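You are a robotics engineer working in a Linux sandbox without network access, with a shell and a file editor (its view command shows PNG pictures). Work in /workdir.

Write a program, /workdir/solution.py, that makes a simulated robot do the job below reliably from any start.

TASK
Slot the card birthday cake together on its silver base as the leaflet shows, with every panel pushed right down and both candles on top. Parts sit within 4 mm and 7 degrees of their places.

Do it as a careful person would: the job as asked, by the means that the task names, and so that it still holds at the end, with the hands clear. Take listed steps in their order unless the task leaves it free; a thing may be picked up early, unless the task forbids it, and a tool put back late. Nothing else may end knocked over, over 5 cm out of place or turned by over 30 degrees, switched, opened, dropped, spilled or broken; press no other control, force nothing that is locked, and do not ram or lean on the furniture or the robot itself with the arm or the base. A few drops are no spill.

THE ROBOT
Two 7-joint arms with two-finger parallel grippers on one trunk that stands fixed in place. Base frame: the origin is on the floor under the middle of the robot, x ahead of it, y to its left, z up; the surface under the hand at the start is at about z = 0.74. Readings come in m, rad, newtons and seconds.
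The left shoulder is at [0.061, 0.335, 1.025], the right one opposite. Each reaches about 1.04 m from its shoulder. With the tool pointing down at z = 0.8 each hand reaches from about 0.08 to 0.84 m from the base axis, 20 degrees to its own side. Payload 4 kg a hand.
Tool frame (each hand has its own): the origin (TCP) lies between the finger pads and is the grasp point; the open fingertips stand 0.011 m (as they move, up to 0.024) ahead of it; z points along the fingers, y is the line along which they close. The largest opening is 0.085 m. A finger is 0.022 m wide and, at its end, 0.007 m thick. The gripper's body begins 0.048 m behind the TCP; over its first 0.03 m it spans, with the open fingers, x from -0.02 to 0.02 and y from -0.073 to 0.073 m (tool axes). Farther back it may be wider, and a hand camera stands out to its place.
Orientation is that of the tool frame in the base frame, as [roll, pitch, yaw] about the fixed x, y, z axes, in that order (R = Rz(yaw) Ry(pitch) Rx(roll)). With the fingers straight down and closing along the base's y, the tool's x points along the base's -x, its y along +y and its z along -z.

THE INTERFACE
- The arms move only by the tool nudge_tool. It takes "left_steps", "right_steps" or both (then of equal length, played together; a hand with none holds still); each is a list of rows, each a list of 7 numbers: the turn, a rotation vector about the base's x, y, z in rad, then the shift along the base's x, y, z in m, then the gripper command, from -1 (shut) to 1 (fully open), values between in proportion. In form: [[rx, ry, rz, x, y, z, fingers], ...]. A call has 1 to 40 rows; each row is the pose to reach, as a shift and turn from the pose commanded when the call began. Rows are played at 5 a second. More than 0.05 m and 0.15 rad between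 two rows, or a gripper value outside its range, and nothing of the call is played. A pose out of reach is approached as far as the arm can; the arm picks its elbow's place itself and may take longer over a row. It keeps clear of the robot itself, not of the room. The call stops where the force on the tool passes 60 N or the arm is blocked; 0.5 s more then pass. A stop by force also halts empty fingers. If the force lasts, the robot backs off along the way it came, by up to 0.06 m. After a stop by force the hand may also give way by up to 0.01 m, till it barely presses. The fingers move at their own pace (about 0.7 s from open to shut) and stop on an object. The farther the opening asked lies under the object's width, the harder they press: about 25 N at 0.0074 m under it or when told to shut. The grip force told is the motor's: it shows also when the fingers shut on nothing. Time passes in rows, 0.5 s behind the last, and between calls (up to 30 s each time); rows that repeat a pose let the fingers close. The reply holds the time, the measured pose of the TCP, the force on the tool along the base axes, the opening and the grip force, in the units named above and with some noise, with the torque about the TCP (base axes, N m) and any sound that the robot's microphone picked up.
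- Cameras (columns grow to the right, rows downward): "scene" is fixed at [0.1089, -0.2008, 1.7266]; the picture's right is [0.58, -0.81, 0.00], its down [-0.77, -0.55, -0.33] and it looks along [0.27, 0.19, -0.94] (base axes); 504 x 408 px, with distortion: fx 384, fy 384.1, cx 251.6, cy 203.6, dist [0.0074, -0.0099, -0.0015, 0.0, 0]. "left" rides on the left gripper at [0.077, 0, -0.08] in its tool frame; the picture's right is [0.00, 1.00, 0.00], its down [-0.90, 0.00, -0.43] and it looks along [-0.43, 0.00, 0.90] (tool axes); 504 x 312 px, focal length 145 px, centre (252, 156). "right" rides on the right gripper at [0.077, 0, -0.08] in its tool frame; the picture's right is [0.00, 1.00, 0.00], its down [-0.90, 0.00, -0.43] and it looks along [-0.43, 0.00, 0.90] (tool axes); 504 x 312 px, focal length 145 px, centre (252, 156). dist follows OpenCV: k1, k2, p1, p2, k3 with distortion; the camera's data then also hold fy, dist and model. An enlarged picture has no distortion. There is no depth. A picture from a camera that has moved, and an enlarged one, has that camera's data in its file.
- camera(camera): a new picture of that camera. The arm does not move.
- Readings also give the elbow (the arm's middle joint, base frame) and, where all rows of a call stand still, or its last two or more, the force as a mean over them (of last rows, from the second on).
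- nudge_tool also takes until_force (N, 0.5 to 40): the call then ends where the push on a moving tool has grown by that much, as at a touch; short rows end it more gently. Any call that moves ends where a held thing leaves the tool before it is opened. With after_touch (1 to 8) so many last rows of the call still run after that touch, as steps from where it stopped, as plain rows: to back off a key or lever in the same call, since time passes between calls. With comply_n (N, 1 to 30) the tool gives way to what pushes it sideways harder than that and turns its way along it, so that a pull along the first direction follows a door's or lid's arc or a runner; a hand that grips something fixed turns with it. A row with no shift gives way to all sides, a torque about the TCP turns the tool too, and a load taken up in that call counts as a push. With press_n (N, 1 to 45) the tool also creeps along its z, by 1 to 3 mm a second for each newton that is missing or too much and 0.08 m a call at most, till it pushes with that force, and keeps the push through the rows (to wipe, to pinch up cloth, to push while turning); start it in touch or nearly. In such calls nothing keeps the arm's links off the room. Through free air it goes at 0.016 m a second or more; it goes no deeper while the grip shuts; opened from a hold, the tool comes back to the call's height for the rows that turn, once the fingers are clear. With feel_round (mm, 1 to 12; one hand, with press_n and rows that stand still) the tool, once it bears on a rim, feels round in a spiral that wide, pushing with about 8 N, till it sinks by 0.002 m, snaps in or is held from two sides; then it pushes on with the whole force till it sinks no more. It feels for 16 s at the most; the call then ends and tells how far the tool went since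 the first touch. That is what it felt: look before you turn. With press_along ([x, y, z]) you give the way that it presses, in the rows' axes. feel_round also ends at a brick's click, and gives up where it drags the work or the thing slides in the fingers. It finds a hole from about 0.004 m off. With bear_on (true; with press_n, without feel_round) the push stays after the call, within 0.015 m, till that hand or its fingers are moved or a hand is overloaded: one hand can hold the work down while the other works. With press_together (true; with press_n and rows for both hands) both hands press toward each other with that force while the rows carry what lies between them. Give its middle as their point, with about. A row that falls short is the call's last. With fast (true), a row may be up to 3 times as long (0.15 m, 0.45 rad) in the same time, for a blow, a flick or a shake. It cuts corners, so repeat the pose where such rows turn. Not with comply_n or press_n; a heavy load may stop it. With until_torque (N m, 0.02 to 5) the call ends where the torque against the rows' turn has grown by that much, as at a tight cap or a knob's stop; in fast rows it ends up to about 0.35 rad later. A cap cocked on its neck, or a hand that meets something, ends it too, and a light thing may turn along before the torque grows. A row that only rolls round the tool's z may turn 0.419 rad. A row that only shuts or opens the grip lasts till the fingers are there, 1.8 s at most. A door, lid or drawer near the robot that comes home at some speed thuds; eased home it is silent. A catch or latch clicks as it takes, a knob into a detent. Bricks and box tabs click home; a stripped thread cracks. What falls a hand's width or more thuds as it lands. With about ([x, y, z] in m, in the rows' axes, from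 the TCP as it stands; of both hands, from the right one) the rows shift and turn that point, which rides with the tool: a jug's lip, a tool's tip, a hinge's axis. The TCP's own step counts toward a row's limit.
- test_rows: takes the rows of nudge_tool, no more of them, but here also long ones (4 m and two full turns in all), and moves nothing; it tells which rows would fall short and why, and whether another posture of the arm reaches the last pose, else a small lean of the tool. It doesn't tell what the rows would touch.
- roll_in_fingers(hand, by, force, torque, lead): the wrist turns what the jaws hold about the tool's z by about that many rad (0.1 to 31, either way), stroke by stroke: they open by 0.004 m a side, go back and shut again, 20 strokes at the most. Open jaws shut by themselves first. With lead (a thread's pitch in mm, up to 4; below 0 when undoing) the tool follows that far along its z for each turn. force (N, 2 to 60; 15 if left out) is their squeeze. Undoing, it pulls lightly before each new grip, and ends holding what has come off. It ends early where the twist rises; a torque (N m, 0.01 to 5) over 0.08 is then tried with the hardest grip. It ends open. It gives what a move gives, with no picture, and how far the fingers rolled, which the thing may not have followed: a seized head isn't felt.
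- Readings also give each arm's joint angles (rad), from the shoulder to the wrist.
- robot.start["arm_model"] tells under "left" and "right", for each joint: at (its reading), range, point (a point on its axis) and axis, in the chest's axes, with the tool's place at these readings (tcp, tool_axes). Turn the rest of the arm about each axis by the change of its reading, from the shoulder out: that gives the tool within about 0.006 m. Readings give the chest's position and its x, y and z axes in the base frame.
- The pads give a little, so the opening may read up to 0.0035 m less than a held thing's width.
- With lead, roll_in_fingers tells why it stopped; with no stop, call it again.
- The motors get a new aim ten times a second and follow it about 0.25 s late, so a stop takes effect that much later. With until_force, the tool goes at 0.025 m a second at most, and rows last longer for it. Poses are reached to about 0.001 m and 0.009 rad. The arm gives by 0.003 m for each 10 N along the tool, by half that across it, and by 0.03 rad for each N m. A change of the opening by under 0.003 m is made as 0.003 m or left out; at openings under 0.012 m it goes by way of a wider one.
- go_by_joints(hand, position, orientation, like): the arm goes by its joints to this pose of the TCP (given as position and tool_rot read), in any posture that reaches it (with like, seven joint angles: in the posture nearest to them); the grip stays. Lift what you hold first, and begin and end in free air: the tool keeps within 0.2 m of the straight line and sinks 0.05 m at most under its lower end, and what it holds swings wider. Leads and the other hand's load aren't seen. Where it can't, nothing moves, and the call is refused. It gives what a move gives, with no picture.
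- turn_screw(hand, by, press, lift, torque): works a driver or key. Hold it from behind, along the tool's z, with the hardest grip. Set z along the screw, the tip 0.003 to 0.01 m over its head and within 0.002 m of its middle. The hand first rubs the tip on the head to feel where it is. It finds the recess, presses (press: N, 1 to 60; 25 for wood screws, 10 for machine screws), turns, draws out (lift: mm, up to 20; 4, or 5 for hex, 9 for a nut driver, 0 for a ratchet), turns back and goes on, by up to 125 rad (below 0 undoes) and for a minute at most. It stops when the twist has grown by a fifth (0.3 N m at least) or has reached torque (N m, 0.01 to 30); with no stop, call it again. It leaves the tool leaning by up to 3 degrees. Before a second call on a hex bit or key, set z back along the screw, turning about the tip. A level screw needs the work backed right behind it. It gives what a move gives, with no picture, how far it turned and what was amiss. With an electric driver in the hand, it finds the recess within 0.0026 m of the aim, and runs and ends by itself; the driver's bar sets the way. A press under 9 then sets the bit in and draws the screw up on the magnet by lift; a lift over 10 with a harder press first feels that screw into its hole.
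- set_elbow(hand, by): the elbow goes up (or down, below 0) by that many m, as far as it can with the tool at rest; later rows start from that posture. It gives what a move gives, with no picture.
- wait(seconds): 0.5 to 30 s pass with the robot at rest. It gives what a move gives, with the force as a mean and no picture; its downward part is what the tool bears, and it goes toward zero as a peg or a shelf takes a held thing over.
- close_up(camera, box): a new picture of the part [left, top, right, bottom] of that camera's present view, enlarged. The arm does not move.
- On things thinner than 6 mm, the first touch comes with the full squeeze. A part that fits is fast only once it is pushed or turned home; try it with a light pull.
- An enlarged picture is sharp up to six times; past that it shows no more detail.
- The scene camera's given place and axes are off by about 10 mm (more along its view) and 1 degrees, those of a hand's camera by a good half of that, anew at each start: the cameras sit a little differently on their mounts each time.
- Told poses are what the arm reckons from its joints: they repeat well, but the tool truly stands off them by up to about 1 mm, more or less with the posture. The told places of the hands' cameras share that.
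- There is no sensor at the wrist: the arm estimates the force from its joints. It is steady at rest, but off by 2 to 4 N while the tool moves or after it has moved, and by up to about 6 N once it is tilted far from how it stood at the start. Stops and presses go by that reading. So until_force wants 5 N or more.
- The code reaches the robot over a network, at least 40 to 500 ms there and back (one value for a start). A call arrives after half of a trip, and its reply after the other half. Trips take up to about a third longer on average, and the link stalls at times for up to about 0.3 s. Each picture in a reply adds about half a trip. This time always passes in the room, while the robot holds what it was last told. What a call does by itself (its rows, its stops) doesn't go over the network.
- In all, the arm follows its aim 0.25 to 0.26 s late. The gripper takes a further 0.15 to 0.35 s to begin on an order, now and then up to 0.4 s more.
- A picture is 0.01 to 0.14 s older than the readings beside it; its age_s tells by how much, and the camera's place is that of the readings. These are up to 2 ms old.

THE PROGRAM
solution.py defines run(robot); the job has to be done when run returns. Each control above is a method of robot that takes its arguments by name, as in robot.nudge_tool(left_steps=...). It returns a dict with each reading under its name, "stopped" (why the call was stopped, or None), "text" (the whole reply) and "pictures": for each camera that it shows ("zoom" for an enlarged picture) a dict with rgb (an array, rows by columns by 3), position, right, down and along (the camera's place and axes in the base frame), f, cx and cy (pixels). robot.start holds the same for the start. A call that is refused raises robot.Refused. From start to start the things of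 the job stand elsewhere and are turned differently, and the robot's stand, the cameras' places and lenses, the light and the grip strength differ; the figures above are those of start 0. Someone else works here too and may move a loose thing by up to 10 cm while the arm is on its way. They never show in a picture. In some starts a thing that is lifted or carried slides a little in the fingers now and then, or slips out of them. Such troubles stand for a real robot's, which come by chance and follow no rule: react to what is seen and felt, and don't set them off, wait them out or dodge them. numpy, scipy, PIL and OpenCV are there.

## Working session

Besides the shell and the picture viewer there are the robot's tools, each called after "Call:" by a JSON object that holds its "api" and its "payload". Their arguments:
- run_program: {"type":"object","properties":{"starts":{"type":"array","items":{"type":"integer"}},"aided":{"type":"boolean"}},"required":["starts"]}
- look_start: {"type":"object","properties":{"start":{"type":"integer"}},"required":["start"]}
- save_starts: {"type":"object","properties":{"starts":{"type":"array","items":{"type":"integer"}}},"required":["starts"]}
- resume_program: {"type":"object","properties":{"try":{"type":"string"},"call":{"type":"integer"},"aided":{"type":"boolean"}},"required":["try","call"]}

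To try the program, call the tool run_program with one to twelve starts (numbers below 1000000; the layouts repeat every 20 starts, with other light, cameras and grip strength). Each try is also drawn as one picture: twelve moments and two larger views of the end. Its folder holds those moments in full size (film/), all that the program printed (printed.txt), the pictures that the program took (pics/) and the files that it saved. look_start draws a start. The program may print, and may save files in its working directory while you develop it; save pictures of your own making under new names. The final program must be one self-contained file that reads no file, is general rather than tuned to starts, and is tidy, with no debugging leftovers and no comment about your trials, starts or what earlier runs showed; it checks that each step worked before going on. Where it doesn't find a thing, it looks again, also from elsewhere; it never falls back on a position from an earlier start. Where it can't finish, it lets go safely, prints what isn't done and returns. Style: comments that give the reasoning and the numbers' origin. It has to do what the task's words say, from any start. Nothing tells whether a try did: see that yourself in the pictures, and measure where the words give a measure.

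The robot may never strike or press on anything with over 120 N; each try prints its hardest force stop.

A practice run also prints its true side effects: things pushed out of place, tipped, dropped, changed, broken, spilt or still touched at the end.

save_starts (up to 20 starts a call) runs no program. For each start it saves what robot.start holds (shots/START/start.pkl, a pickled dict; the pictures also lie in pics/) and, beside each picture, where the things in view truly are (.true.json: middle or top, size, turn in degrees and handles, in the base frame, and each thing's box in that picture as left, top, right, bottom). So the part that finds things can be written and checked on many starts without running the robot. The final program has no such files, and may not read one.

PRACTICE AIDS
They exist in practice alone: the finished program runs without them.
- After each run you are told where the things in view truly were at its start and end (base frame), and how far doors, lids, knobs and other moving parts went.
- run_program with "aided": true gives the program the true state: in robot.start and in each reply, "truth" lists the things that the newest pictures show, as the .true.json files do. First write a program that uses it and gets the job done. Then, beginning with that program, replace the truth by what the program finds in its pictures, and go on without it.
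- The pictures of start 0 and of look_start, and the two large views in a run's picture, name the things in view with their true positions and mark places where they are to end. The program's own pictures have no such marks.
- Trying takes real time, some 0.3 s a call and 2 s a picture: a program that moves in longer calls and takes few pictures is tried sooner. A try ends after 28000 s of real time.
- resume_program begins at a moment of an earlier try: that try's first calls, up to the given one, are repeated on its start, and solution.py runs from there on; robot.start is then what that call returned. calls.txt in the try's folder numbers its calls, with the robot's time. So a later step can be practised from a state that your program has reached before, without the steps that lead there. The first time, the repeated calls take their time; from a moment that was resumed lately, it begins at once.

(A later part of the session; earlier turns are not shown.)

```bash
cd /workdir && cat src/b_see.py src/c_parts.py
```

```text
# ---------------------------------------------------------------------------------- pictures

class View:
    """A picture and the camera that took it; mount is the camera's error on its hand."""

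    def __init__(self, picture, mount=Pose()):
        axes = np.array([picture[k] for k in ("right", "down", "along")], float).T
        self.told = Pose(picture["position"], Rotation.from_matrix(axes).as_matrix())
        self.camera = self.told * mount
        self.f = picture["f"]
        self.centre = np.array([picture["cx"], picture["cy"]]) - 0.5    # in pixel indices
        self.rgb = np.asarray(picture["rgb"], np.float32)

    def project(self, points, camera=None):
        local = (camera or self.camera).inverse()(points)
        return self.centre + self.f * local[..., :2] / np.maximum(local[..., 2:], 1e-6)

    def rays(self, pixels):
        return np.insert((pixels - self.centre) / self.f, 2, 1, axis=-1)

    def onto_plane(self, pixels, point, normal):
        rays = self.rays(pixels) @ self.camera.R.T
        reach = ((point - self.camera.p) @ normal) / (rays @ normal)
        return self.camera.p + rays * reach[..., None]

    def sample(self, channel, points, outside=np.nan):
        """The channel's values where these points show."""
        u, v = np.moveaxis(self.project(points), -1, 0)
        return ndimage.map_coordinates(channel, [v, u], order=1, cval=outside)

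    def ratio(self, a, b):
        """Log ratio of two colours, the same in light and shade; the 8 calms dark pixels."""
        a, b = (self.rgb[..., "rgb".index(name)] + 8 for name in (a, b))
        return np.log(a / b)

    def brightness(self):
        """Red light without the gamma, so that a blurred edge lies at half height."""
        return (self.rgb[..., 0] / 255) ** 2.2

    def board(self):
        """1 on the blue board (blue over red: 0.7 and more), 0 on the rest (0.3 and less)."""
        return ramp(self.ratio("b", "r"), 0.4, 0.65)

    def pink(self):
        """Only the pink card has less green than both red and blue."""
        return ramp(np.minimum(self.ratio("r", "g"), self.ratio("b", "g")), 0.03, 0.13)

    def brown(self):
        """Red over green is 0.5 on the brown icing and about 0 on the cream card."""
        return ramp(self.ratio("r", "g"), 0.15, 0.3) * (1 - self.pink())

    def teal(self):
        """Green over the other two is 0.32 on a candle and 0.03 on the board; flames are red."""
        green = (self.ratio("g", "r") + self.ratio("g", "b")) / 2
        return ramp(green, 0.08, 0.28) * ramp(self.ratio("g", "r"), 0, 0.3)


def ramp(value, low, high):
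    return np.clip((value - low) / (high - low), 0, 1)


def fit_pose(pose, misfit, freedom, noise=0.2):
    """Robust fit of misfits in mm; freedom is how far each of the six changes may go (0: not)."""
    free = np.flatnonzero(freedom)
    scale = np.asarray(freedom, float)[free]

    def varied(x):
        change = np.zeros(6)
        change[free] = x * scale
        return pose.varied(change)

    fit = least_squares(lambda x: np.r_[misfit(varied(x)), noise * x], np.zeros(len(free)),
                        loss="soft_l1", f_scale=noise)
    return varied(fit.x)


@dataclass
class Edges:
    """Edge points of a flat thing (in its own frame) and the pixels where they were seen."""
    view: View
    points: np.ndarray
    normals: np.ndarray
    face: np.ndarray
    pixels: np.ndarray

    def misfit(self, pose, camera=None):
        """How far each edge lies from where the pose puts it, in mm."""
        camera = pose.inverse() * (camera or self.view.camera)
        rays = self.view.rays(self.pixels) @ camera.R.T
        reach = ((self.points - camera.p) @ self.face) / (rays @ self.face)
        seen = camera.p + rays * reach[:, None]
        return ((seen - self.points) * self.normals).sum(axis=1) / MM

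    def agreeing(self, pose, within=0.5):
        return (abs(self.misfit(pose)) < within).sum()


def find_edges(view, channel, least, pose, outline, reach):
    """Look along each normal of the outline for the steepest fall, of at least that height."""
    points, normals, face = outline
    steps, step = np.linspace(-reach, reach, 41, retstep=True)
    profiles = view.sample(channel, pose(points[:, None] + normals[:, None] * steps[:, None]))
    blur = max(1.5, 0.4 * MM / step)              # about a pixel
    fall = ndimage.gaussian_filter1d(profiles, blur, axis=1, order=1, mode="nearest")
    fall *= -blur * np.sqrt(2 * np.pi)            # a sharp step now reads as its height
    seen = np.isfinite(fall).all(axis=1)
    fall = np.nan_to_num(fall)
    best = fall.argmax(axis=1)
    seen &= (best > 0) & (best < len(steps) - 1) & (fall.max(axis=1) > least)
    before, peak, after = (fall[seen, best[seen] + k] for k in (-1, 0, 1))
    offset = steps[best[seen]] + step / 2 * (before - after) / (before - 2 * peak + after - 1e-9)
    pixels = view.project(pose(points[seen] + normals[seen] * offset[:, None]))
    return Edges(view, points[seen], normals[seen], face, pixels)


def fit_outline(view, channel, least, pose, outline, freedom, reaches):
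    """Draw the pose onto the outline's edges, searching less widely each time."""
    for reach in reaches:
        edges = find_edges(view, channel, least, pose, outline, reach)
        if len(edges.points) >= 8:
            pose = fit_pose(pose, edges.misfit, freedom)
    return pose, edges


# -------------------------------------------------------------------------- seeing the base

BASE_BOX = corners([-0.1, -0.1, 0], [0.1, 0.1, 0])
BASE_CONTRAST = 0.04      # the shaded silver is still this much brighter than board and slots
DISC_SCORE = 0.35         # an empty base scores about 0.9, one with panels on it 0.5


def base_outline(slots=()):
    """The rim (120 points) and these slots; normals point from the bright top into the dark."""
    angles = np.linspace(0, 2 * np.pi, 120, endpoint=False)
    normals = list(np.c_[np.cos(angles), np.sin(angles), 0 * angles])
    points = [normal * BASE_RADIUS for normal in normals]
    for x, side in itertools.product(slots, (-1, 1)):
        for y in np.linspace(-0.42, 0.42, 8) * SLOT_LENGTH:
            points.append([x + side * SLOT_WIDTH / 2, y, 0])
            normals.append(-side * X)
        points.append([x, side * SLOT_LENGTH / 2, 0])
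        normals.append(-side * Y)
    return np.array(points), np.array(normals), Z


def spot_base(view, near, radius):
    """Middle of the best disc of the base's size with blue board all round it, and its score."""
    step, ring = 2 * MM, 16 * MM
    places = grid(near, radius + BASE_RADIUS + ring, step)
    board = view.sample(view.board(), places, outside=0.5)
    beyond = length(grid([0, 0, 0], BASE_RADIUS + ring, step)) - BASE_RADIUS
    outer, inner = (beyond > step) & (beyond < ring), (beyond < -step) & (beyond > -ring)
    score = cv2.filter2D(board, -1, (outer / outer.sum() - inner / inner.sum()).astype(np.float32))
    best = np.unravel_index(score.argmax(), score.shape)
    return places[best], score[best]


def slot_yaw(view, base, slots):
    """The turn of the base, from where it is thought to be, at which its slots look darkest."""
    along = np.linspace(-0.4, 0.4, 9) * SLOT_LENGTH
    lines = (slots[:, None, None] * X + along[:, None] * Y).reshape(-1, 3)
    widened = ndimage.minimum_filter(view.brightness(), 5)
    yaws = np.radians(np.arange(-90, 90))
    light = [view.sample(widened, base(lines @ turn(Z * yaw).T), outside=1).mean() for yaw in yaws]
    return yaws[np.argmin(ndimage.gaussian_filter1d(light, 1.5, mode="wrap"))]


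def empty_base_edges(view, near):
    """Rim and slots of the empty base in a picture from a camera that is not yet calibrated.

    Such a camera may be 0.02 m and 0.03 rad off, so all six changes are left free.
    """
    light = view.brightness()
    base = upright(spot_base(view, near.p, 0.03)[0], near.yaw)
    base, _ = fit_outline(view, light, BASE_CONTRAST, base, base_outline(),
                          [0.02, 0.02, 0.02, 0.01, 0.01, 0], [20 * MM, 8 * MM, 4 * MM, 2 * MM])
    base = base.varied([0, 0, 0, 0, 0, slot_yaw(view, base, SLOTS)])
    base, edges = fit_outline(view, light, BASE_CONTRAST, base, base_outline(SLOTS),
                              [0.02, 0.02, 0.02, 0.03, 0.03, 0.03], [2.8 * MM, 1.4 * MM, 1.4 * MM])
    return upright(base.p, base.yaw), edges


def fit_mount(sightings, base):
    """The camera's mount and the level base that explain all the sightings, and the misfits."""
    def poses(x):
        return Pose().varied(x[:6]), base.varied([*x[6:9], 0, 0, x[9]])

    def misfit(x):
        mount, place = poses(x)
        return np.concatenate([edges.misfit(place, edges.view.told * mount) for edges in sightings])

    spread = np.repeat([0.01, 0.02], 3)           # how far mounts are said to be off
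    fit = least_squares(lambda x: np.r_[misfit(x), 0.2 * x[:6] / spread], np.zeros(10),
                        loss="soft_l1", f_scale=0.2, x_scale=MM)
    return *poses(fit.x), misfit(fit.x)


def track_base(view, base, slots):
    """The base near its last place, by its rim and its empty slots; None if it isn't there.

    With all panels in, half of the rim's 120 points still show.
    """
    light = view.brightness()
    base, rim = fit_outline(view, light, BASE_CONTRAST, base, base_outline(),
                            [5 * MM, 5 * MM, 0, 0, 0, 0], [5 * MM, 2 * MM])
    if rim.agreeing(base) < 35:
        return None
    if not len(slots):
        return base
    for turned in (0, slot_yaw(view, base, slots)):
        fitted, edges = fit_outline(view, light, BASE_CONTRAST, base.varied([0, 0, 0, 0, 0, turned]),
                                    base_outline(slots), [2 * MM, 2 * MM, 0, 0, 0, 0.02],
                                    [2 * MM, 1.4 * MM])
        on_slots = length(edges.points) < BASE_RADIUS - MM
        if (abs(edges.misfit(fitted)[on_slots]) < 0.5).sum() > 12 * len(slots):     # of 18 each
            return fitted
    return None


# -------------------------------------------------------------------------- seeing the parts

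def board_area(view, places):
    """Which of a grid's places lie within the outline of the largest blue patch."""
    labels, count = ndimage.label(view.sample(view.board(), places, outside=0) > 0.5)
    if not count:
        raise Trouble("the board is not in view")
    largest = labels == 1 + np.bincount(labels.ravel())[1:].argmax()
    hull = cv2.convexHull(np.argwhere(largest.T))
    return cv2.fillConvexPoly(np.zeros(labels.shape, np.uint8), hull, 1) > 0


def survey(view, base, part):
    """Rough poses of what may be this part on the board, the likeliest first.

    A candle is a teal patch. A panel is a long patch that is not blue, within the board's
    outline, and pink or not; its length tells its size well enough to sort by.
    """
    step = 1.5 * MM
    level = base.p + Z * (part.height / 2 - BASE_THICKNESS)
    places = grid(level, 0.48, step)
    on_board = ndimage.binary_erosion(board_area(view, places), iterations=4)
    # Whatever is seen through the space over the base belongs to the cake.
    sight = (view.camera.p - places) / (view.camera.p[2] - level[2])
    for height in np.linspace(0, NOTCH_SEAT + CANDLE_HEIGHT, 5):
        passes = places + sight * (base.p[2] + height - level[2])
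        on_board &= length(passes[..., :2] - base.p[:2]) > BASE_RADIUS * (1 - 5 * height) + 5 * MM

    thing = view.teal() if part.colour == "teal" else 1 - view.board()
    labels, count = ndimage.label(on_board & (view.sample(thing, places, outside=0) > 0.5),
                                  np.ones((3, 3)))
    pink = view.sample(view.pink(), places, outside=0)
    found = []
    for label in 1 + np.flatnonzero(np.bincount(labels.ravel())[1:] * step ** 2 > 30 * MM ** 2):
        patch = labels == label
        points = places[patch]
        way = np.linalg.eigh(np.cov(points.T))[1][:, -1]
        along = (points - points.mean(axis=0)) @ way
        middle = points.mean(axis=0) + way * (along.max() + along.min()) / 2
        foot = middle + Z * (part.tab - part.height / 2)
        if part.colour == "teal":
            found.append((-len(points), upright(foot, QUARTER)))
        elif np.ptp(along) > 0.6 * part.width and (pink[patch].mean() > 0.15) == (part.colour == "pink"):
            # Of two alike the farther goes first: that frees the nearer one's face to be seen.
            doubt = abs(np.ptp(along) - part.width) - 0.1 * middle[0]
            found.append((doubt, upright(foot, np.arctan2(way[1], way[0]))))
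    return [pose for _, pose in sorted(found, key=lambda entry: entry[0])]


def dot_rows(part):
    """The panel's printed dots, tier by tier, less those that a slit cuts.

    Slits go half way through the height at their place: from above on pink panels, from below
    on cream ones.
    """
    widths = np.array([width for width, _ in part.tiers])
    slits = SLOTS[abs(SLOTS) < part.width / 2]
    slit_ends = np.array([TIER_TOPS[(widths > 2 * abs(x)).sum() - 1] / 2 for x in slits])
    rows = []
    for (width, count), z in zip(part.tiers, DOT_HEIGHTS):
        cuts = z + DOT_RADIUS > slit_ends if part.colour == "pink" else z - DOT_RADIUS < slit_ends
        xs = (np.arange(count) - (count - 1) / 2) * width / count
        whole = (abs(xs[:, None] - slits[cuts]) > DOT_RADIUS + SLOT_WIDTH / 2).all(axis=1)
        rows.append(xs[whole, None] * X + z * Z)
    return rows


def find_dots(view, distance):
    """Pixels of small red blobs (by the Hessian's determinant), for dots at this distance.

    A dot answers with 0.06 even when it is blurred and seen aslant. The red over green of the
    card is about 0 or more, that of the board's grid, which has the dots' pitch, under -0.3.
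    """
    sigma = max(1.0, 0.55 * DOT_RADIUS * view.f / distance)
    red, uu, vv, uv, du, dv = (ndimage.gaussian_filter(view.ratio("r", "g"), sigma, order=order)
                               for order in ((0, 0), (0, 2), (2, 0), (1, 1), (0, 1), (1, 0)))
    det = uu * vv - uv ** 2
    blob = np.sqrt(np.maximum(det, 0)) * sigma ** 2 * (uu < 0)
    peak = (blob == ndimage.maximum_filter(blob, 2 * int(sigma) + 3)) & (blob > 0.03) & (red > -0.1)
    v, u = np.nonzero(peak)
    to_summit = np.c_[(uv * dv - vv * du)[peak], (uv * du - uu * dv)[peak]] / det[peak][:, None]
    order = np.argsort(-blob[peak])
    return (np.c_[u, v] + to_summit)[order[length(to_summit[order]) < 1.2][:200]]


def match_dots(view, rows, guess, normal, freedom, plausible=None):
    """A panel's pose from these rows of dots, or None. It may have moved square to the normal.

    Any two blobs that lie one pitch apart may be two neighbours in a row. The best few of the
    poses that follow are fitted. Both end dots must show, as a shift by a pitch fits the rest.
    """
    model = np.vstack(rows)
    distance = length(guess(model.mean(axis=0)) - view.camera.p)
    pixels = find_dots(view, distance)
    trials = []
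    for row in map(guess, rows):
        along, gaps = row[-1] - row[0], length(np.diff(row, axis=0))
        pitch = gaps.min()
        middles = ((row[1:] + row[:-1]) / 2)[gaps < 1.5 * pitch]
        seen = view.onto_plane(pixels, row[0], normal)
        for i, j in np.argwhere(abs(length(seen[:, None] - seen) - pitch) < 0.07 * pitch):
            way = seen[j] - seen[i]
            R = turn(normal * np.arctan2(np.cross(along, way) @ normal, along @ way))
            trials += [Pose((seen[i] + seen[j]) / 2 - R @ middle, R) * guess for middle in middles]
    trials = list(filter(plausible, trials))
    if not trials:
        return None
    tree, pixel_mm = cKDTree(pixels), distance / view.f / MM

    def nearest(points):
        """The distance in mm from each point to the nearest blob, and that blob."""
        apart, index = tree.query(view.project(points))
        return apart * pixel_mm, pixels[index]

    doubts = nearest(np.array([pose(model) for pose in trials]))[0].clip(max=2.5).sum(axis=1)
    best, best_share = None, 0.6
    for pose in (trials[k] for k in np.argsort(doubts)[:6]):
        face = model + Y * CARD / 2 * np.sign(pose.inverse()(view.camera.p)[1])
        for limit in (2.5, 1.5, 0.8):
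            apart, blobs = nearest(pose(face))
            hit = apart < limit
            pose = fit_pose(pose, lambda p: (view.project(p(face)) - blobs)[hit].ravel() * pixel_mm,
                            freedom, noise=0.1)
        hit = nearest(pose(face))[0] < 0.5
        if hit[0] and hit[len(rows[0]) - 1] and hit.mean() > best_share:
            best, best_share = pose, hit.mean()
    return best


def match_print(view, part, poses):
    """For each pose, how much of the panel's print shows where it puts it, from 0 to 1.

    Each tier ends in a band of icing: white on the pink card, brown on the cream one.
    """
    heights = np.arange(HOLDER + MM / 2, part.height, MM)
    tier = np.searchsorted(TIER_TOPS, heights)
    along = np.array(part.tiers)[tier, :1] * np.linspace(-0.46, 0.46, 16)
    points = np.array([pose(along[..., None] * X + heights[:, None, None] * Z) for pose in poses])
    icing = TIER_TOPS[tier] - heights < ICING
    pink, brown = view.pink(), view.brown()
    pale = (1 - pink) * (1 - brown) * (1 - view.board())
    card, band = (pink, pale) if part.colour == "pink" else (pale, brown)
    return (view.sample(card, points[:, ~icing], 0).mean(axis=(1, 2))
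            * view.sample(band, points[:, icing], 0).mean(axis=(1, 2)))


def candle_outline(camera, low, high):
    """The silhouette of the teal body between two heights, for a camera in the candle's frame."""
    points, normals = [], []
    for side in (-1, 1):
        for z in np.linspace(low + 2 * MM, high - 2 * MM, 14):
            points.append([side * CANDLE_WIDTH / 2, 0, z])
            normals.append(side * X)
        for x in np.linspace(5, 7, 5) * MM:       # beside the slit below and the flame above
            points.append([side * x, 0, low if low == 0 else high])
            normals.append(-Z if low == 0 else Z)
    points, normals = np.array(points), np.array(normals)
    # Where the camera sees the card's cut edge, the silhouette is that of the far face.
    edge_shows = ((camera - points) * normals).sum(axis=1) > 0
    points[:, 1] = np.where(edge_shows, -1, 1) * np.sign(camera[1]) * CARD / 2
    return points, normals, Y


def match_candle(view, guess, low, high, freedom):
    """The candle's pose from its teal body between two heights, or None.

    A coarse search over the free changes for teal inside the outline and none outside it
    starts the edge fit.
    """
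    teal = view.teal()
    outline = points, normals, _ = candle_outline(guess.inverse()(view.camera.p), low, high)
    ticks = [np.linspace(-reach, reach, 15) if reach else [0] for reach in freedom]
    trials = [guess.varied(change) for change in itertools.product(*ticks)]
    inside, outside = (view.sample(teal, np.array([pose(points + normals * by) for pose in trials]), 0)
                       for by in (-2 * MM, 2 * MM))
    pose = trials[(inside - outside).sum(axis=1).argmax()]
    pose, edges = fit_outline(view, teal, 0.3, pose, outline, freedom, [3 * MM, 2 * MM])
    return pose if edges.agreeing(pose, within=0.8) > 0.7 * len(points) else None


def match_standing(view, part, guess):
    """The pose of the part that stands upright within 0.04 m of the guess, or None."""
    if part.tiers:
        pose = match_dots(view, dot_rows(part), guess, Z, [3 * MM, 3 * MM, MM, 0.02, 0.01, 0.05],
                          lambda trial: length(trial.p - guess.p) < 0.04)
    else:
        places = grid(guess(Z * (HOLDER + CANDLE_BODY) / 2), 0.04, MM)
        teal = ndimage.gaussian_filter(view.sample(view.teal(), places, outside=0), 5)
        middle = Pose(places[np.unravel_index(teal.argmax(), teal.shape)], guess.R)
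        pose = match_candle(view, middle.at_height(guess.p[2]), HOLDER + 4 * MM, CANDLE_BODY,
                            [6 * MM, 6 * MM, 0, 0, 0, 1.0])
    # The board's height is known better than the dots tell it.
    return pose and upright(pose(Z * part.height / 2), pose.yaw).at_height(guess.p[2])


def match_held(view, part, guess):
    """The pose of the held part, or None. It can only have slid between the pads' faces."""
    if part.tiers:
        return match_dots(view, dot_rows(part), guess, guess.R[:, 1],
                          [0.01, MM, 0.01, 0.005, 0.1, 0.005],
                          lambda trial: length(trial.p - guess.p) < 0.04
                          and length(turn_between(guess.R, trial.R)) < 0.4)
    return match_candle(view, guess, 0, CANDLE_HEIGHT - part.grip_depth - 2 * MM,
                        [12 * MM, 0, 12 * MM, 0, 0.3, 0])


def match_fallen(view, part, clutter):
    """The pose of a panel that lies or leans somewhere in the picture, or None.

    Any two blobs may be the ends of its bottom row of dots; the row's length then tells their
    distance. The icing and the other dots tell how the panel is rolled round that row, and it
    cannot reach into what it rests on.
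    """
    rows, outline, to_row = dot_rows(part), part.outline(), Pose(-Z * DOT_HEIGHTS[0])
    row, board = to_row(rows[0]), Z * clutter.board
    distance = length(view.onto_plane(np.array(view.rgb.shape[1::-1]) / 2, board, Z) - view.camera.p)
    pixels = find_dots(view, distance)
    tree, pixel_mm = cKDTree(pixels), distance / view.f / MM

    def nearest(points):
        apart, index = tree.query(view.project(points))
        return (apart * pixel_mm).clip(max=2).mean(axis=-1), pixels[index]

    ends = (view.onto_plane(pixels, board, Z) - view.camera.p)[np.array(np.triu_indices(len(pixels), 1))]
    nearer = np.ptp(row) / length(ends[1] - ends[0]).clip(MM)
    first, last = view.camera.p + (ends * nearer[:, None])[:, (nearer > 0.6) & (nearer < 1.25)]
    lines = first[:, None] + (last - first)[:, None] * (row[:, :1] / np.ptp(row) + 0.5)
    # Rows inside of what is known to stand there are those of other panels.
    within = clutter.height(lines, 8 * MM) > lines[..., 2].clip(clutter.board + HOLDER) + 5 * MM
    lines = lines[within.mean(axis=1) < 0.8]
    doubts, blobs = nearest(lines)

    rolls = [Pose(R=turn(X * roll)) * to_row for roll in np.radians(np.arange(0, 360, 2))]
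    best, best_score = None, 0.5                  # the right pose scores about 0.8
    for k in np.argsort(doubts)[:min(12, (doubts < 1.3).sum())]:
        line = upright(lines[k].mean(axis=0), np.angle(flat(lines[k, -1] - lines[k, 0])))
        line = fit_pose(line, lambda p: (view.project(p(row)) - blobs[k]).ravel() * pixel_mm,
                        [0.02, 0.02, 0.05, 0, 0.3, 0.05], noise=0.1)
        poses = [line * roll for roll in rolls]
        dots, rims = (np.array([pose(points) for pose in poses]) for points in (np.vstack(rows), outline))
        sunk = ramp(clutter.height(rims) - rims[..., 2], 0, 10 * MM).mean(axis=1)
        scores = match_print(view, part, poses) - nearest(dots)[0] / 2 - sunk
        if scores.max() > best_score:
            best, best_score = poses[scores.argmax()], scores.max()
            match_fallen.score = best_score
    return best
```

```bash
cd /workdir && cat src/d_hand.py src/e_push.py; cat dev/wrap.py dev/drop.py dev/x4.py; cat dev/rs.sh
```

```text
# --------------------------------------------------------------------------------- the hands

SHOULDER = np.array([0.061, 0.335, 1.025])        # the left one
FINGERTIP = 24 * MM                               # shut fingertips ahead of the tool's origin
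WRIST = 0.31                                      # the wrist behind it, from the arm's model
WRIST_NEAR, WRIST_FAR = 0.275, 0.69               # from the shoulder, short of the elbow's stops
WIDE, APPROACH, RELEASE, SHUT = 85 * MM, 22 * MM, 14 * MM, 0.0      # openings
ROW_SHIFT, ROW_TURN, ROWS = 0.048, 0.145, 40      # just within what nudge_tool takes


def pointing_down(p, yaw=0.0, lean=0.0):
    """A tool pose; the lean tips the fingers the way that the camera looks."""
    return Pose(p, turn(Z * yaw) @ turn(-Y * lean) @ np.diag([-1, 1, -1]))


class Hand:
    """One arm with its gripper and camera.

    The last joint is in the middle of its range at a yaw of half a turn, so the hands work
    within about a quarter turn of that. Turning further (towards inward) swings the elbow in,
    away from the room's walls.
    """

    def __init__(self, robot, name):
        self.robot, self.name = robot, name
        self.side = 1 if name == "left" else -1
        self.neutral, self.inward = self.side * 2 * QUARTER, self.side * 3 * QUARTER
        self.shoulder = SHOULDER * [1, self.side, 1]
        self.read(robot.start)
        self.aim = self.pose                      # the pose that rows count from
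        self.opening = WIDE
        self.held = None                          # the held part's frame in the tool's
        self.lens = View(robot.start["pictures"][name])
        self.camera = self.pose.inverse() * self.lens.told
        self.mount = Pose()

    def read(self, reply):
        R = Rotation.from_euler("xyz", reply[self.name + "_tool_rot"]).as_matrix()
        self.pose = Pose(reply[self.name + "_position"], R)
        self.width = reply[self.name + "_width"]

    def check_hold(self):
        if self.held and self.width < CARD / 2:
            self.held = None
            raise Slipped("it slipped out of the fingers")

    def note_hold(self, held):
        """Note where the part lies in the fingers. The pads hold it square and in their middle."""
        self.held = Pose(held.p * [1, 0, 1], turn(np.cross(held.R[:, 1], Y)) @ held.R)

    def reach(self, tool):
        """Distance from the shoulder to the wrist."""
        return length(tool(-Z * WRIST) - self.shoulder)

    def look(self, points=None):
        """A picture, enlarged round the points if there are any."""
        if points is None:
            picture = self.robot.camera(camera=self.name)["pictures"][self.name]
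        else:
            size = np.array(self.lens.rgb.shape[1::-1])
            pixels = self.lens.project(points, self.pose * self.camera * self.mount)
            low = np.clip(pixels.min(axis=0), 0, size - 20)
            high = np.clip(pixels.max(axis=0), low + 20, size)
            box = np.r_[low, high].tolist()
            picture = self.robot.close_up(camera=self.name, box=box)["pictures"]["zoom"]
        return View(picture, self.mount)

    def play(self, poses, **options):
        """Play these poses as rows; returns why the arm stopped, if it did."""
        for first in range(0, len(poses), ROWS):
            chunk = poses[first:first + ROWS]
            rows = np.array([[*turn_between(self.aim.R, pose.R), *(pose.p - self.aim.p),
                              2 * self.opening / WIDE - 1] for pose in chunk])
            reply = self.robot.nudge_tool(**{self.name + "_steps": rows.tolist()}, **options)
            self.read(reply)
            self.aim = self.pose if reply["stopped"] else chunk[-1]
            self.check_hold()
            if reply["stopped"]:
                return reply["stopped"]
        return None

    def way(self, targets, step):
        """Rows along straight legs through the targets, and one more to come to rest."""
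        poses = [self.aim]
        for target in targets:
            start = poses[-1]
            shift, rotation = target.p - start.p, turn_between(start.R, target.R)
            count = int(max(length(shift) / step, length(rotation) / ROW_TURN)) + 1
            poses += [Pose(start.p + shift * share, turn(rotation * share) @ start.R)
                      for share in np.arange(1, count + 1) / count]
        return poses[1:] + poses[-1:]

    def arrive(self, target, stopped):
        """Check that the hand got there; short of its aim, rows count from where it is."""
        off = length(self.pose.p - target.p)
        self.aim = self.pose if stopped or off > 1.5 * MM else target
        if stopped or off > 6 * MM:
            raise Trouble(f"the {self.name} hand did not get there: {stopped or 'out of reach'}")

    def move(self, *targets, step=ROW_SHIFT, opening=None):
        """Go through free air."""
        if opening is not None:
            self.opening = opening
        self.arrive(targets[-1], self.play(self.way(targets, step)))

    def push(self, *targets):
        """Go slowly, and stop at a push of 10 N; returns how far over the last target it ended."""
        self.play(self.way(targets, step=5 * MM), until_force=10)
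        return self.pose.p[2] - targets[-1].p[2]

    def set_fingers(self, opening):
        self.opening = opening
        self.play([self.aim])

    def rise_to(self, z):
        """The pose straight above, as the first leg of a move; no lower than the hand is."""
        return self.aim.at_height(max(z, self.aim.p[2]))

    def swing(self, tool, like):
        """Go there by the joints, into the posture nearest to these joint angles."""
        reply = self.robot.go_by_joints(
            hand=self.name, position=tool.p.tolist(), like=like,
            orientation=Rotation.from_matrix(tool.R).as_euler("xyz").tolist())
        self.read(reply)
        self.arrive(tool, reply["stopped"])
        self.check_hold()

    def unwind(self, p):
        """Go there in a plain elbow-up posture.

        Rows leave the elbow to drift a little with each round trip, till a joint is at its end.
        """
        bearing = np.angle(flat(p - self.shoulder))
        self.swing(pointing_down(p, self.neutral), [-self.side * bearing, 0.3, 0, 1.6, 0, 1.3, 0])


# ------------------------------------------------------------------- pushing a fallen panel

# Boxes round the shut gripper and its camera, in mm: from and to along the tool's x, half the
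# size along its y, and the height over the fingertips at which each begins.
GRIPPER = [(-11, 11, 11, 0), (-13, 13, 32, 38), (-17, 17, 45, 49), (-25, 25, 60, 68), (25, 100, 25, 85)]
FINGER, TIP = 11 * MM, 7 * MM                     # half the width and depth of the shut tips


class Clutter:
    """A map of how high things are on the table, made of points on them."""
    STEP, HALF = 2 * MM, 0.6

    def __init__(self, board, things):
        self.board = board[0, 2]
        self.corner = flat(board).mean() - self.HALF * (1 + 1j)
        self.heights = np.full([round(2 * self.HALF / self.STEP)] * 2, self.board - BOARD_THICKNESS)
        points = np.vstack([board, *things])
        np.maximum.at(self.heights, self.cells(flat(points)), points[:, 2])
        self.heights = ndimage.grey_closing(self.heights, 2)
        self.inside, self.room = (ndimage.distance_transform_edt(free, self.STEP) for free in
                                  (self.heights > self.board - MM, self.heights < self.board + MM))

    def cells(self, spots):
        spots = (spots - self.corner) / self.STEP + (0.5 + 0.5j)
        return tuple(part.astype(int).clip(0, len(self.heights) - 1) for part in (spots.real, spots.imag))

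    def height(self, points, margin=0.0):
        """The greatest height within the margin round each point."""
        widened = ndimage.maximum_filter(self.heights, 2 * round(margin / self.STEP) + 1)
        return widened[self.cells(flat(points))]

    def floor(self, tips, yaw, boxes):
        """How low the fingertips may go at these spots for these boxes to stay 2 mm clear."""
        hull = np.array([(-x, y, z) for low, high, half, z in boxes
                         for x in np.linspace(low, high, (high - low) // 6 + 2)
                         for y in np.linspace(-half, half, half // 3 + 2)]) * MM
        spots = tips[..., None] + flat(hull) * np.exp(1j * yaw)
        return (ndimage.maximum_filter(self.heights, 3)[self.cells(spots)] - hull[:, 2]).max(axis=-1)


class Berth:
    """Where and how a fallen panel has to lie for the other side's hand to scoop it up.

    It lies along the board's near edge, in the gap between the candles' and the panels' holders,
    with one end overhanging. Its top points to the middle and a little outward, which brings
    part of the top tier past the edge while the centre of mass is still on the board.
    """
    OUTWARD = 0.22

    def __init__(self, board, base, side):
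        self.side, self.y = side, base.p[1] + side * 0.167
        self.edge = board[abs(board[:, 1] - self.y) < 0.01, 0].min()
        self.up = -side * 1j * np.exp(-side * 1j * self.OUTWARD)

    def cost(self, middle, up):
        """How far a panel is from here, in m. It is to be turned while still well on the board."""
        askew = abs(np.angle(up / self.up))
        inside = middle.real - self.edge - 13 * MM
        return (0.06 * askew + (abs(middle.imag - self.y) - 15 * MM).clip(0) + 0.5 * inside
                + 1.2 * (0.06 * ramp(askew, 0.2, 0.7) - inside).clip(0))

    def grip(self, part, pose):
        """The point of the top edge that is a finger's width past the board, or None."""
        top, along = pose(Z * part.height), pose.R[:, 0]
        if abs(np.angle(flat(pose.R[:, 2]) / self.up)) > 0.25:
            return None
        offset = (self.edge - FINGER - 7 * MM - top[0]) / along[0]
        near = abs(pose(part.outline())[:, 1].mean() - self.y) < 0.03
        return top + along * offset if near and abs(offset) < part.tiers[-1][0] / 2 - 6 * MM else None


@dataclass
class Push:
    cost: float
    start: Pose          # of the tool
    end: Pose
    on_floor: bool       # the tips have to run on what the panel lies on
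    goal: np.ndarray     # where the panel's middle should end


def plan_pushes(part, pose, clutter, berth, hand, rng):
    """Straight pushes with the shut fingers that nothing is in the way of, each at its best length.

    They come about square to the panel's edges, in lanes 4 mm apart. A push d at r from the
    centre of mass turns a sliding card by (r x d) / (r^2 + its mean squared radius).
    """
    rim = pose(part.outline())[::2]
    middle, up = flat(rim).mean(), flat(pose.R[:, 2])
    ring, step = flat(rim) - middle, 2 * MM
    spread = np.mean(abs(ring) ** 2)
    crowded = clutter.height(rim, 4 * MM) > rim[:, 2] + 5 * MM      # touches something already
    least_inside = clutter.inside[clutter.cells(middle)] - step
    pushes = []
    for angle in np.angle(up) + np.add.outer(np.arange(4) * QUARTER, [-0.25, 0, 0.25]).ravel():
        way, yaw = np.exp(1j * angle), nearest_yaw(angle + QUARTER, hand.neutral)
        across = (ring / way).imag
        lanes = np.arange(across.min() + rng.uniform(0, 4 * MM), across.max(), 4 * MM)
        each = np.arange(len(lanes))
        # The fingers come down 10 mm behind the panel; from here on, the way is the real axis.
        behind = np.where(abs(across - lanes[:, None]) < FINGER + 4 * MM, (ring / way).real, 1)
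        first = behind.argmin(axis=1)
        tips = behind.min(axis=1) - TIP - 10 * MM + 1j * lanes + step * np.arange(70)[:, None]
        levels = np.maximum.accumulate(clutter.floor(middle + tips * way, yaw, GRIPPER))
        ground = clutter.floor(middle + tips[0] * way, yaw, GRIPPER[:1])
        on_ground = (levels == ground) & (ground < clutter.board + HOLDER + MM)
        edge = rim[first, 2] - levels             # how far up the fingers it is met
        free = (edge < 35 * MM) & (edge > np.where(on_ground, -3 * MM, 8 * MM))

        shift, spin, costs, goals = np.zeros(len(lanes), complex), np.ones(len(lanes), complex), [], []
        for k, tip in enumerate(tips):
            arms = ring / way * spin[:, None]
            ahead = arms + (shift - tip)[:, None]
            depth = np.where(abs(ahead.imag) < FINGER, TIP - ahead.real, 0)
            arm, depth = arms[each, depth.argmax(axis=1)], depth.max(axis=1).clip(0, 2 * step)
            turned = -arm.imag * depth / (spread + abs(arm) ** 2)
            shift, spin = shift + depth - 1j * turned * arm, spin * np.exp(1j * turned)
            centre = middle + shift * way
            cells = clutter.cells(centre[:, None] + ring * spin[:, None])
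            bumps = ((clutter.heights[cells] > rim[:, 2] + 5 * MM) & ~crowded).any(axis=1)
            # The longer the push, the less sure its end: keep farther from the board's edges.
            topples = clutter.inside[clutter.cells(centre)] < np.minimum(
                least_inside, 6 * MM + 0.15 * abs(shift))
            free[k:] &= ~bumps & ~topples & (abs(np.angle(spin)) < 0.9)
            cramped = 1 - ramp(clutter.room[cells], 0, 20 * MM).mean(axis=1)
            costs.append(berth.cost(centre, up * spin) + 0.1 * cramped + 0.05 * k * step)
            goals.append(centre)
            free[k] &= abs(shift) > 2 * MM
        costs = np.where(free, costs, np.inf)
        for lane, k in enumerate(costs.argmin(axis=0)):
            if free[k, lane]:
                on_floor = edge[k, lane] <= 8 * MM
                z = levels[k, lane] + FINGERTIP + (0 if on_floor else 3 * MM)
                start, end = (pointing_down([spot.real, spot.imag, z], yaw)
                              for spot in middle + tips[[0, k], lane] * way)
                if all(WRIST_NEAR < hand.reach(tool) < WRIST_FAR for tool in (start, end)):
                    goal = np.array([goals[k][lane].real, goals[k][lane].imag, z])
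                    pushes.append(Push(costs[k, lane], start, end, on_floor, goal))
    return pushes




# ======== dev wrapper ========
import pickle as _pk, traceback as _tb, time as _time, functools as _ft
_LOG=open('log.txt','w'); _REC=[]; _ST={'truth':[], 'clock':0,'last':None}
def _log(*a):
    print('%6.1f'%_ST['clock'],*a,file=_LOG,flush=True)
def _pack(o):
    o=dict(o)
    if o.get('pictures'):
        o['pictures']={k:{**p,'rgb':cv2.imencode('.png',p['rgb'])[1].tobytes()} for k,p in o['pictures'].items()}
    return o
class _Rec:
    def __init__(s,r):
        s._r=r; s.start=r.start; s.Refused=r.Refused; _REC.append(('start',{},_pack(r.start))); _ST['truth']=r.start.get('truth',[])
    def __getattr__(s,n):
        def f(**kw):
            try: o=getattr(s._r,n)(**kw)
            except s.Refused as e:
                _REC.append((n,kw,str(e))); _log('REFUSED',n,e); raise
            _REC.append((n,kw,_pack(o)))
            if 'truth' in o: _ST['truth']=o['truth']
            if 'clock' in o: _ST['clock']=o['clock']
            if 'left_position' in o: _ST['last']=o
            if o.get('stopped') and 'until_force' not in kw: _log('STOP #%d'%(len(_REC)-1),o['stopped'])
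            for l in o['text'].split('\n'):
                if 'out of reach' in l or 'sound' in l.lower() or 'thud' in l: _log('TEXT #%d'%(len(_REC)-1),l[:200])
            return o
        return f
def _r(v,k=1): return np.round(np.array(v)*1e3,k).tolist()
def _terr(name,c):
    T=[t for t in _ST['truth'] if name in t['name']]
    if not T: return ''
    t=min(T,key=lambda t:length(t['centre']-c)); return 'err %s tyaw %s ttilt %s'%(_r(c-t['centre']),t['yaw'],t['tilt'])
def _after(owner,name,say):
    f=owner[name] if isinstance(owner,dict) else getattr(owner,name)
    @_ft.wraps(f)
    def g(*a,**k):
        t=_time.process_time(); r=f(*a,**k)
        try: _log('#%d'%(len(_REC)-1),name,say(r,*a,**k),'(%.1fs)'%(_time.process_time()-t) if _time.process_time()-t>1 else '')
        except Exception as e: _log(name,'logfail',repr(e))
        return r
    if isinstance(owner,dict): owner[name]=g
    else: setattr(owner,name,g)
def _mid(part,pose): return pose(Z*(part.height-part.tab)/2)
_G=globals()
_after(_G,'fit_mount',lambda r,s,b:'mount %s base %s yaw %.4f good %.2f n %s %s'%(_r(r[0].p),_r(r[1].p),r[1].yaw,np.mean(abs(r[2])<.5),[len(e.points) for e in s],_terr('slotted',r[1].p-Z*.006)))
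_after(_G,'track_base',lambda r,v,b,s:r and 'moved %s yaw %.2f %s'%(_r((r.p-b.p)[:2],2),np.degrees(r.yaw),_terr('slotted',r.p-Z*.006)))
_after(_G,'survey',lambda r,v,b,p:'%s %s'%(p.name,[(_r(q.p[:2]-b.p[:2],0),round(np.degrees(q.yaw))) for q in r]))
_after(_G,'match_standing',lambda r,v,p,g:r and 'from guess %s yaw %.1f %s'%(_r(r.p-g.p),np.degrees(r.yaw),_terr(p.name[:9],_mid(p,r))))
_after(_G,'match_held',lambda r,v,p,g:r and 'from guess %s tilt %.1f %s'%(_r(_mid(p,r)-_mid(p,g)),np.degrees(turn_between(g.R,r.R)@g.R[:,1]),_terr(p.name[:9],_mid(p,r))))
_after(Aim,'note',lambda r,a,o,went_in:'%s %s'%(_r(o[:2]),went_in))
_after(Job,'see_candle',lambda r,j,p:r and 'at %s lean %.1f %s'%(_r(r.p-(j.base*p.place).p),np.degrees(r.R[0,2]),_terr('candle',_mid(p,r))))
_after(Hand,'push',lambda r,h,*t,**k:'short %.1f lat %s F %s %s'%(r*1e3,_r((t[-1].inverse()*h.pose).p[:2],2),_ST['last'][h.name+'_ft_force'],'stop' if _REC[-1][2]['stopped'] else ''))
def _fal(r,v,p,c):
    if not r: return None
    return 'at %s up %.0f tilt %.0f score %.2f %s'%(_r(r(p.outline()).mean(0),0),np.degrees(np.angle(flat(r.R[:,2]))),np.degrees(np.arccos(r.R[2,2])),match_fallen.score,_terr(p.name[:9],_mid(p,r)))
_after(_G,'match_fallen',_fal)
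_after(Rescue,'shove',lambda r,s,p:'%s %s -> %s floor %s goal %s cost %.0f'%(s.hand.name,_r(p.start.p-Z*FINGERTIP,0),_r(p.end.p[:2],0),p.on_floor,_r(p.goal[:2],0),p.cost*1e3))
_after(Rescue,'scoop',lambda r,s,*a:'%s width %.1f'%(s.hand.name,s.hand.width*1e3))
for _n in ('lower','press_down','add','take','regrip','retrieve','cage'):
    if hasattr(Job,_n): _after(Job,_n,lambda r,j,*a,**k:'%s %s'%(getattr(a[0],'name',''),_r(r) if isinstance(r,float) else r))
_after(Hand,'unwind',lambda r,h,p:'%s off %s q %s'%(h.name,_r(h.pose.p-p),_ST['last'][h.name+'_joint angles']))
_init=Trouble.__init__
def _tinit(s,*a): _log('TROUBLE #%d'%(len(_REC)-1),*a); _init(s,*a)
Trouble.__init__=_tinit
_run=run
def run(robot):
    try: _run(_Rec(robot))
    finally:
        _pk.dump(_REC,open('rec.pkl','wb')); _LOG.flush()

# ======== dev: forced drops ========
_DROP={'n':0,'rng':None}
_play=Hand.play
def _dplay(self,poses,**o):
    if _DROP['n'] and self.held and not o and len(poses)>6:
        _DROP['n']-=1
        k=int(_DROP['rng'].integers(1,len(poses)-2)) if _DROP.get('k') is None else _DROP['k']
        chunk=poses[:k+3]
        rows=[[*turn_between(self.aim.R,p.R),*(p.p-self.aim.p),-1 if i<k else 2*.010/WIDE-1] for i,p in enumerate(chunk)]
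        self.read(self.robot.nudge_tool(**{self.name+'_steps':np.array(rows).tolist()})); self.aim=chunk[-1]
        _log('FORCED DROP #%d row %d of %d at'%(len(_REC)-1,k,len(poses)),_r(self.pose.p,0))
        self.held=None; self.set_fingers(SHUT)
        raise Slipped('forced')
    return _play(self,poses,**o)
Hand.play=_dplay
def _seed(robot):
    _DROP['rng']=np.random.default_rng(int(np.asarray(robot.start['pictures']['scene']['rgb']).sum())%100000)
# forced drops in a whole job: each listed part is dropped once on its first carry
_take=Job.take
def _dtake(job,part,pose):
    _take(job,part,pose)
    k=job.parts.index(part)
    if k in _DROP['which']: _DROP['which'].remove(k); _DROP['n']=1
Job.take=_dtake
_run2=run
def run(robot):
    _seed(robot); rng=_DROP['rng']
    _DROP['which']=[int(rng.integers(0,3)),int(rng.integers(3,5)),int(rng.integers(5,10))]
    _log('drops',_DROP['which'])
    _run2(robot)
#!/bin/bash
# rescue log of a run
awk '/FORCED|slipped out/{f=1} /^ *[0-9.]+ #[0-9]+ add /{if(f)print; f=0} f' /workdir/runs/$1/log.txt | grep -vE "unwind|track_base|note " | awk '/ push short/{s=s" ["$5" "($NF=="stop"?"STOP":"")"]"; next} {print $0 s; s=""}' | sed 's/\.0,/,/g; s/\.0\]/]/g' | cut -c1-190
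```

```bash
cd /workdir && grep -h -B3 -A6 REFUSED runs/034_start*/log.txt | cut -c1-330; dev/rs.sh 034_start1 | tail -50
```

```text
 560.0 #245 unwind right off [-0.2, -0.8, 0.0] q [0.176, 0.236, 0.061, 1.534, -0.017, 1.374, -0.115] 
 570.9 #248 push short 4.9 lat [-0.04, 3.38] F [2.5, 1.8, -0.6] stop 
 572.8 #249 push short 0.1 lat [0.01, 0.58] F [2.8, 1.0, -1.6]  
 580.1 REFUSED go_by_joints it found no way there; nothing moved
 580.1 REFUSED go_by_joints it found no way there; nothing moved
 582.2 #255 unwind left off [-0.1, -0.3, -0.2] q [0.079, 0.227, 0.026, 1.545, -0.007, 1.368, -0.051] 
--
 328.2 #147 unwind right off [-0.6, 0.2, -0.4] q [0.318, 0.487, 0.37, 1.187, -0.171, 1.496, 0.023] 
 340.2 #150 push short 5.4 lat [-0.72, 4.31] F [5.7, -1.0, 2.7] stop 
 342.2 #151 push short -1.0 lat [0.56, -0.83] F [2.8, -1.8, 0.7]  
 349.2 REFUSED go_by_joints it found no way there; nothing moved
 349.2 REFUSED go_by_joints it found no way there; nothing moved
 350.9 #157 unwind left off [-0.1, 0.0, -0.1] q [0.269, 0.485, 0.389, 1.19, -0.18, 1.499, 0.093] 
 246.1 #123 match_fallen at [374, 142, 753] up -18 tilt 90 score 0.89 err [0.2, 1.2, 1.6] tyaw -108.0 ttilt 90 
 256.9 #126 shove right [380, 71, 750] -> [302, 120] floor True goal [339, 173] cost 66  [15.3 STOP]
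 261.1 #128 match_fallen at [374, 142, 753] up -18 tilt 90 score 0.91 err [0.2, 1.3, 1.7] tyaw -108.0 ttilt 90 
 262.3 #130 match_fallen at [373, 142, 752] up -18 tilt 90 score 0.90 err [-0.1, 1.2, 1.4] tyaw -108.0 ttilt 90 
 273.1 #133 shove right [379, 70, 750] -> [301, 119] floor True goal [338, 172] cost 66  [15.4 STOP]
 277.4 #135 match_fallen at [373, 142, 752] up -18 tilt 90 score 0.89 err [-0.2, 1.3, 1.3] tyaw -108.0 ttilt 90 
 278.5 #137 match_fallen at [373, 142, 752] up -18 tilt 90 score 0.88 err [-0.1, 1.3, 1.5] tyaw -108.0 ttilt 90 
 289.4 #140 shove right [375, 64, 750] -> [285, 120] floor True goal [336, 164] cost 70  [15.4 STOP]
 293.6 #142 match_fallen at [373, 142, 753] up -18 tilt 90 score 0.90 err [-0.1, 1.4, 1.5] tyaw -108.0 ttilt 90 
 294.7 #144 match_fallen at [374, 142, 752] up -18 tilt 90 score 0.88 err [0, 1.2, 1.2] tyaw -108.0 ttilt 90 
 305.5 #147 shove right [381, 73, 750] -> [308, 118] floor True goal [340, 175] cost 67  [15.5 STOP]
 309.9 #149 match_fallen at [374, 142, 752] up -18 tilt 90 score 0.89 err [0.1, 1.2, 1.3] tyaw -108.0 ttilt 90 
 311.1 #151 match_fallen at [373, 142, 753] up -18 tilt 90 score 0.88 err [-0, 1.3, 1.6] tyaw -108.0 ttilt 90 
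 321.8 #154 shove right [378, 69, 750] -> [288, 125] floor True goal [339, 169] cost 67  [15.4 STOP]
 326.0 #156 match_fallen at [373, 142, 752] up -18 tilt 90 score 0.91 err [-0.1, 1.3, 1.5] tyaw -108.0 ttilt 90 
 327.1 #158 match_fallen at [374, 142, 753] up -18 tilt 90 score 0.90 err [0.2, 1.3, 1.6] tyaw -108.0 ttilt 90 
 341.6 #162 shove right [433, 144, 750] -> [405, 162] floor True goal [355, 148] cost 150  [3.5 ] [2.2 ]
 346.2 #164 match_fallen at [355, 149, 752] up -12 tilt 90 score 0.90 err [0, 0.7, 1.5] tyaw -102.0 ttilt 90 
 357.4 #167 shove right [368, 79, 750] -> [288, 120] floor True goal [318, 177] cost 101  [9.4 STOP]
 361.9 #169 match_fallen at [356, 149, 752] up -12 tilt 90 score 0.90 err [0.3, 0.9, 1.4] tyaw -102.0 ttilt 90 
 363.1 #171 match_fallen at [356, 149, 753] up -12 tilt 90 score 0.89 err [0.3, 0.8, 1.6] tyaw -102.0 ttilt 90 
 377.8 #175 shove right [370, 83, 750] -> [295, 121] floor True goal [318, 182] cost 108  [3.5 ] [1.3 STOP]
 382.0 #177 match_fallen at [322, 166, 752] up -15 tilt 90 score 0.88 err [0.6, 0.6, 1.4] tyaw -105.0 ttilt 90 
 395.8 #181 shove right [295, 226, 750] -> [395, 199] floor True goal [371, 148] cost 101  [3.4 ] [2.4 STOP]
 399.8 #183 match_fallen at [328, 161, 752] up -22 tilt 92 score 0.89 err [-0.2, 0.7, 0.9] tyaw -112.0 ttilt 90 
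 401.0 #185 match_fallen at [328, 161, 752] up -22 tilt 90 score 0.88 err [-0.2, 0.8, 1.2] tyaw -112.0 ttilt 90 
 417.8 #189 shove right [304, 220, 750] -> [405, 206] floor True goal [384, 157] cost 91  [3.3 ] [2.6 STOP]
 422.6 #191 match_fallen at [371, 145, 752] up -55 tilt 90 score 0.89 err [-0.6, 0.5, 1.3] tyaw -145.0 ttilt 90 
 433.5 #194 shove right [370, 76, 750] -> [295, 142] floor True goal [338, 182] cost 28  [9.6 STOP]
 437.2 #196 match_fallen at [371, 145, 752] up -55 tilt 90 score 0.88 err [0.1, 0.6, 1.5] tyaw -145.0 ttilt 90 
 438.4 #198 match_fallen at [371, 145, 752] up -55 tilt 90 score 0.88 err [-0.1, 0.8, 1.4] tyaw -145.0 ttilt 90 
 449.1 #201 shove right [370, 75, 750] -> [295, 141] floor True goal [338, 182] cost 28  [9.7 STOP]
 452.9 #203 match_fallen at [371, 145, 752] up -55 tilt 90 score 0.89 err [0, 0.8, 1.3] tyaw -145.0 ttilt 90 
 454.3 #205 match_fallen at [371, 145, 753] up -55 tilt 90 score 0.89 err [-0.1, 0.6, 1.5] tyaw -145.0 ttilt 90 
 465.2 #208 shove right [370, 75, 750] -> [295, 141] floor True goal [338, 182] cost 28  [9.6 STOP]
 469.0 #210 match_fallen at [371, 145, 753] up -55 tilt 90 score 0.88 err [-0.1, 0.7, 1.5] tyaw -145.0 ttilt 90 
 470.1 #212 match_fallen at [371, 145, 753] up -55 tilt 90 score 0.90 err [0.1, 0.4, 1.7] tyaw -145.0 ttilt 90 
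 483.1 #216 shove right [334, 88, 750] -> [286, 159] floor True goal [350, 180] cost 33  [3.4 ] [0.6 STOP]
 485.9 #218 match_fallen at [366, 153, 753] up -59 tilt 90 score 0.88 err [-0.3, 0.9, 1.6] tyaw -149.0 ttilt 90 
 487.1 #220 match_fallen at [366, 153, 753] up -59 tilt 90 score 0.89 err [-0.2, 0.8, 1.7] tyaw -149.0 ttilt 90 
 503.0 #224 shove right [359, 83, 750] -> [294, 148] floor True goal [340, 188] cost 31  [3.6 ] [0.4 ]
 506.1 #226 match_fallen at [332, 202, 752] up -73 tilt 90 score 0.85 err [-0.5, 0.9, 1.4] tyaw -163.0 ttilt 90 
 520.7 #230 shove right [399, 191, 750] -> [350, 161] floor True goal [293, 194] cost 12  [3.4 ] [3.0 STOP]
 523.6 #232 match_fallen at [308, 193, 752] up -80 tilt 90 score 0.88 err [0, 1.1, 1.4] tyaw -170.0 ttilt 90 
 537.2 #236 shove right [373, 172, 750] -> [338, 156] floor True goal [289, 191] cost 18  [3.5 ] [0.5 STOP]
 540.4 #238 match_fallen at [300, 190, 752] up -81 tilt 90 score 0.89 err [0.1, 0.5, 1.1] tyaw -171.0 ttilt 90 
 553.3 #242 shove right [242, 152, 743] -> [231, 180] floor False goal [295, 197] cost 17  [0.1 ] [0.0 ]
 555.3 #244 match_fallen at [293, 192, 753] up -101 tilt 90 score 0.89 err [0.2, 1.2, 1.7] tyaw 169.0 ttilt 90 
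 580.1 REFUSED go_by_joints it found no way there; nothing moved [4.9 STOP] [0.1 ]
 580.1 REFUSED go_by_joints it found no way there; nothing moved
```

```bash
cd /workdir && cat dev/t18.py; ls dev; ls runs | tail -20; tail -20 runs/034_start1/calls.txt | cut -c1-220
```

```text
import sys,pickle,numpy as np
for run in sys.argv[1:]:
    R=pickle.load(open(f'/workdir/runs/{run}/rec.pkl','rb'))
    for i,(n,k,o) in enumerate(R):
        if n=='nudge_tool' and 'until_force' in k and isinstance(o,dict):
            h='left' if 'left_steps' in k else 'right'; rows=np.array(k[h+'_steps']); z=o[h+'_position'][2]-.024
            if rows[-1,6]==-1 and z<.765 and o[h+'_width']<.001:
                print(run,i,h,'down' if rows[-1,5]<-.01 else 'drag z0 %.1f'%(rows[-1,5]*1e3),'z %.1f'%((z-(.75 if z<.757 else .762))*1e3),o[h+'_ft_force'],'stop' if o['stopped'] else '')
capture.py
drop.py
e1.py
e10.py
e11.py
e12.py
e13.py
e14.py
e15.py
e16.py
e17.py
e18.py
e19.py
e2.py
e3.py
e4.py
e5.py
e6.py
e7.py
e8.py
e9.py
k2.py
kin.py
lib0.py
rec.py
rect.py
rect2.py
rect3.py
regress.py
replay.py
rs.sh
sheet.py
summ.py
t1.py
t10.py
t11.py
t12.py
t13.py
t14.py
t15.py
t16.py
t17.py
t18.py
t2.py
t3.py
t4.py
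t5.py
t6.py
t7.py
t8.py
t9.py
wrap.py
x0.py
x1.py
x2.py
x3.py
x4.py
028_start107
028_start108
028_start109
028_start110
028_start111
029_start1
030_start1
031_start1
032_start0
032_start1
032_start2
032_start3
032_start4
032_start5
032_start6
032_start7
033_start1
033_start7
034_start1
034_start7
234 533.1 s nudge_tool
235 535.1 s nudge_tool
236 537.2 s nudge_tool
237 540.4 s go_by_joints
238 540.4 s close_up
239 543.0 s nudge_tool
240 549.0 s nudge_tool
241 551.1 s nudge_tool
242 553.3 s nudge_tool
243 555.3 s go_by_joints
244 555.4 s close_up
245 560.0 s go_by_joints
246 565.9 s go_by_joints
247 568.5 s nudge_tool
248 570.9 s nudge_tool
249 572.8 s nudge_tool
250 574.2 s nudge_tool
251 577.9 s nudge_tool
252 580.1 s nudge_tool
253 582.2 s go_by_joints
```

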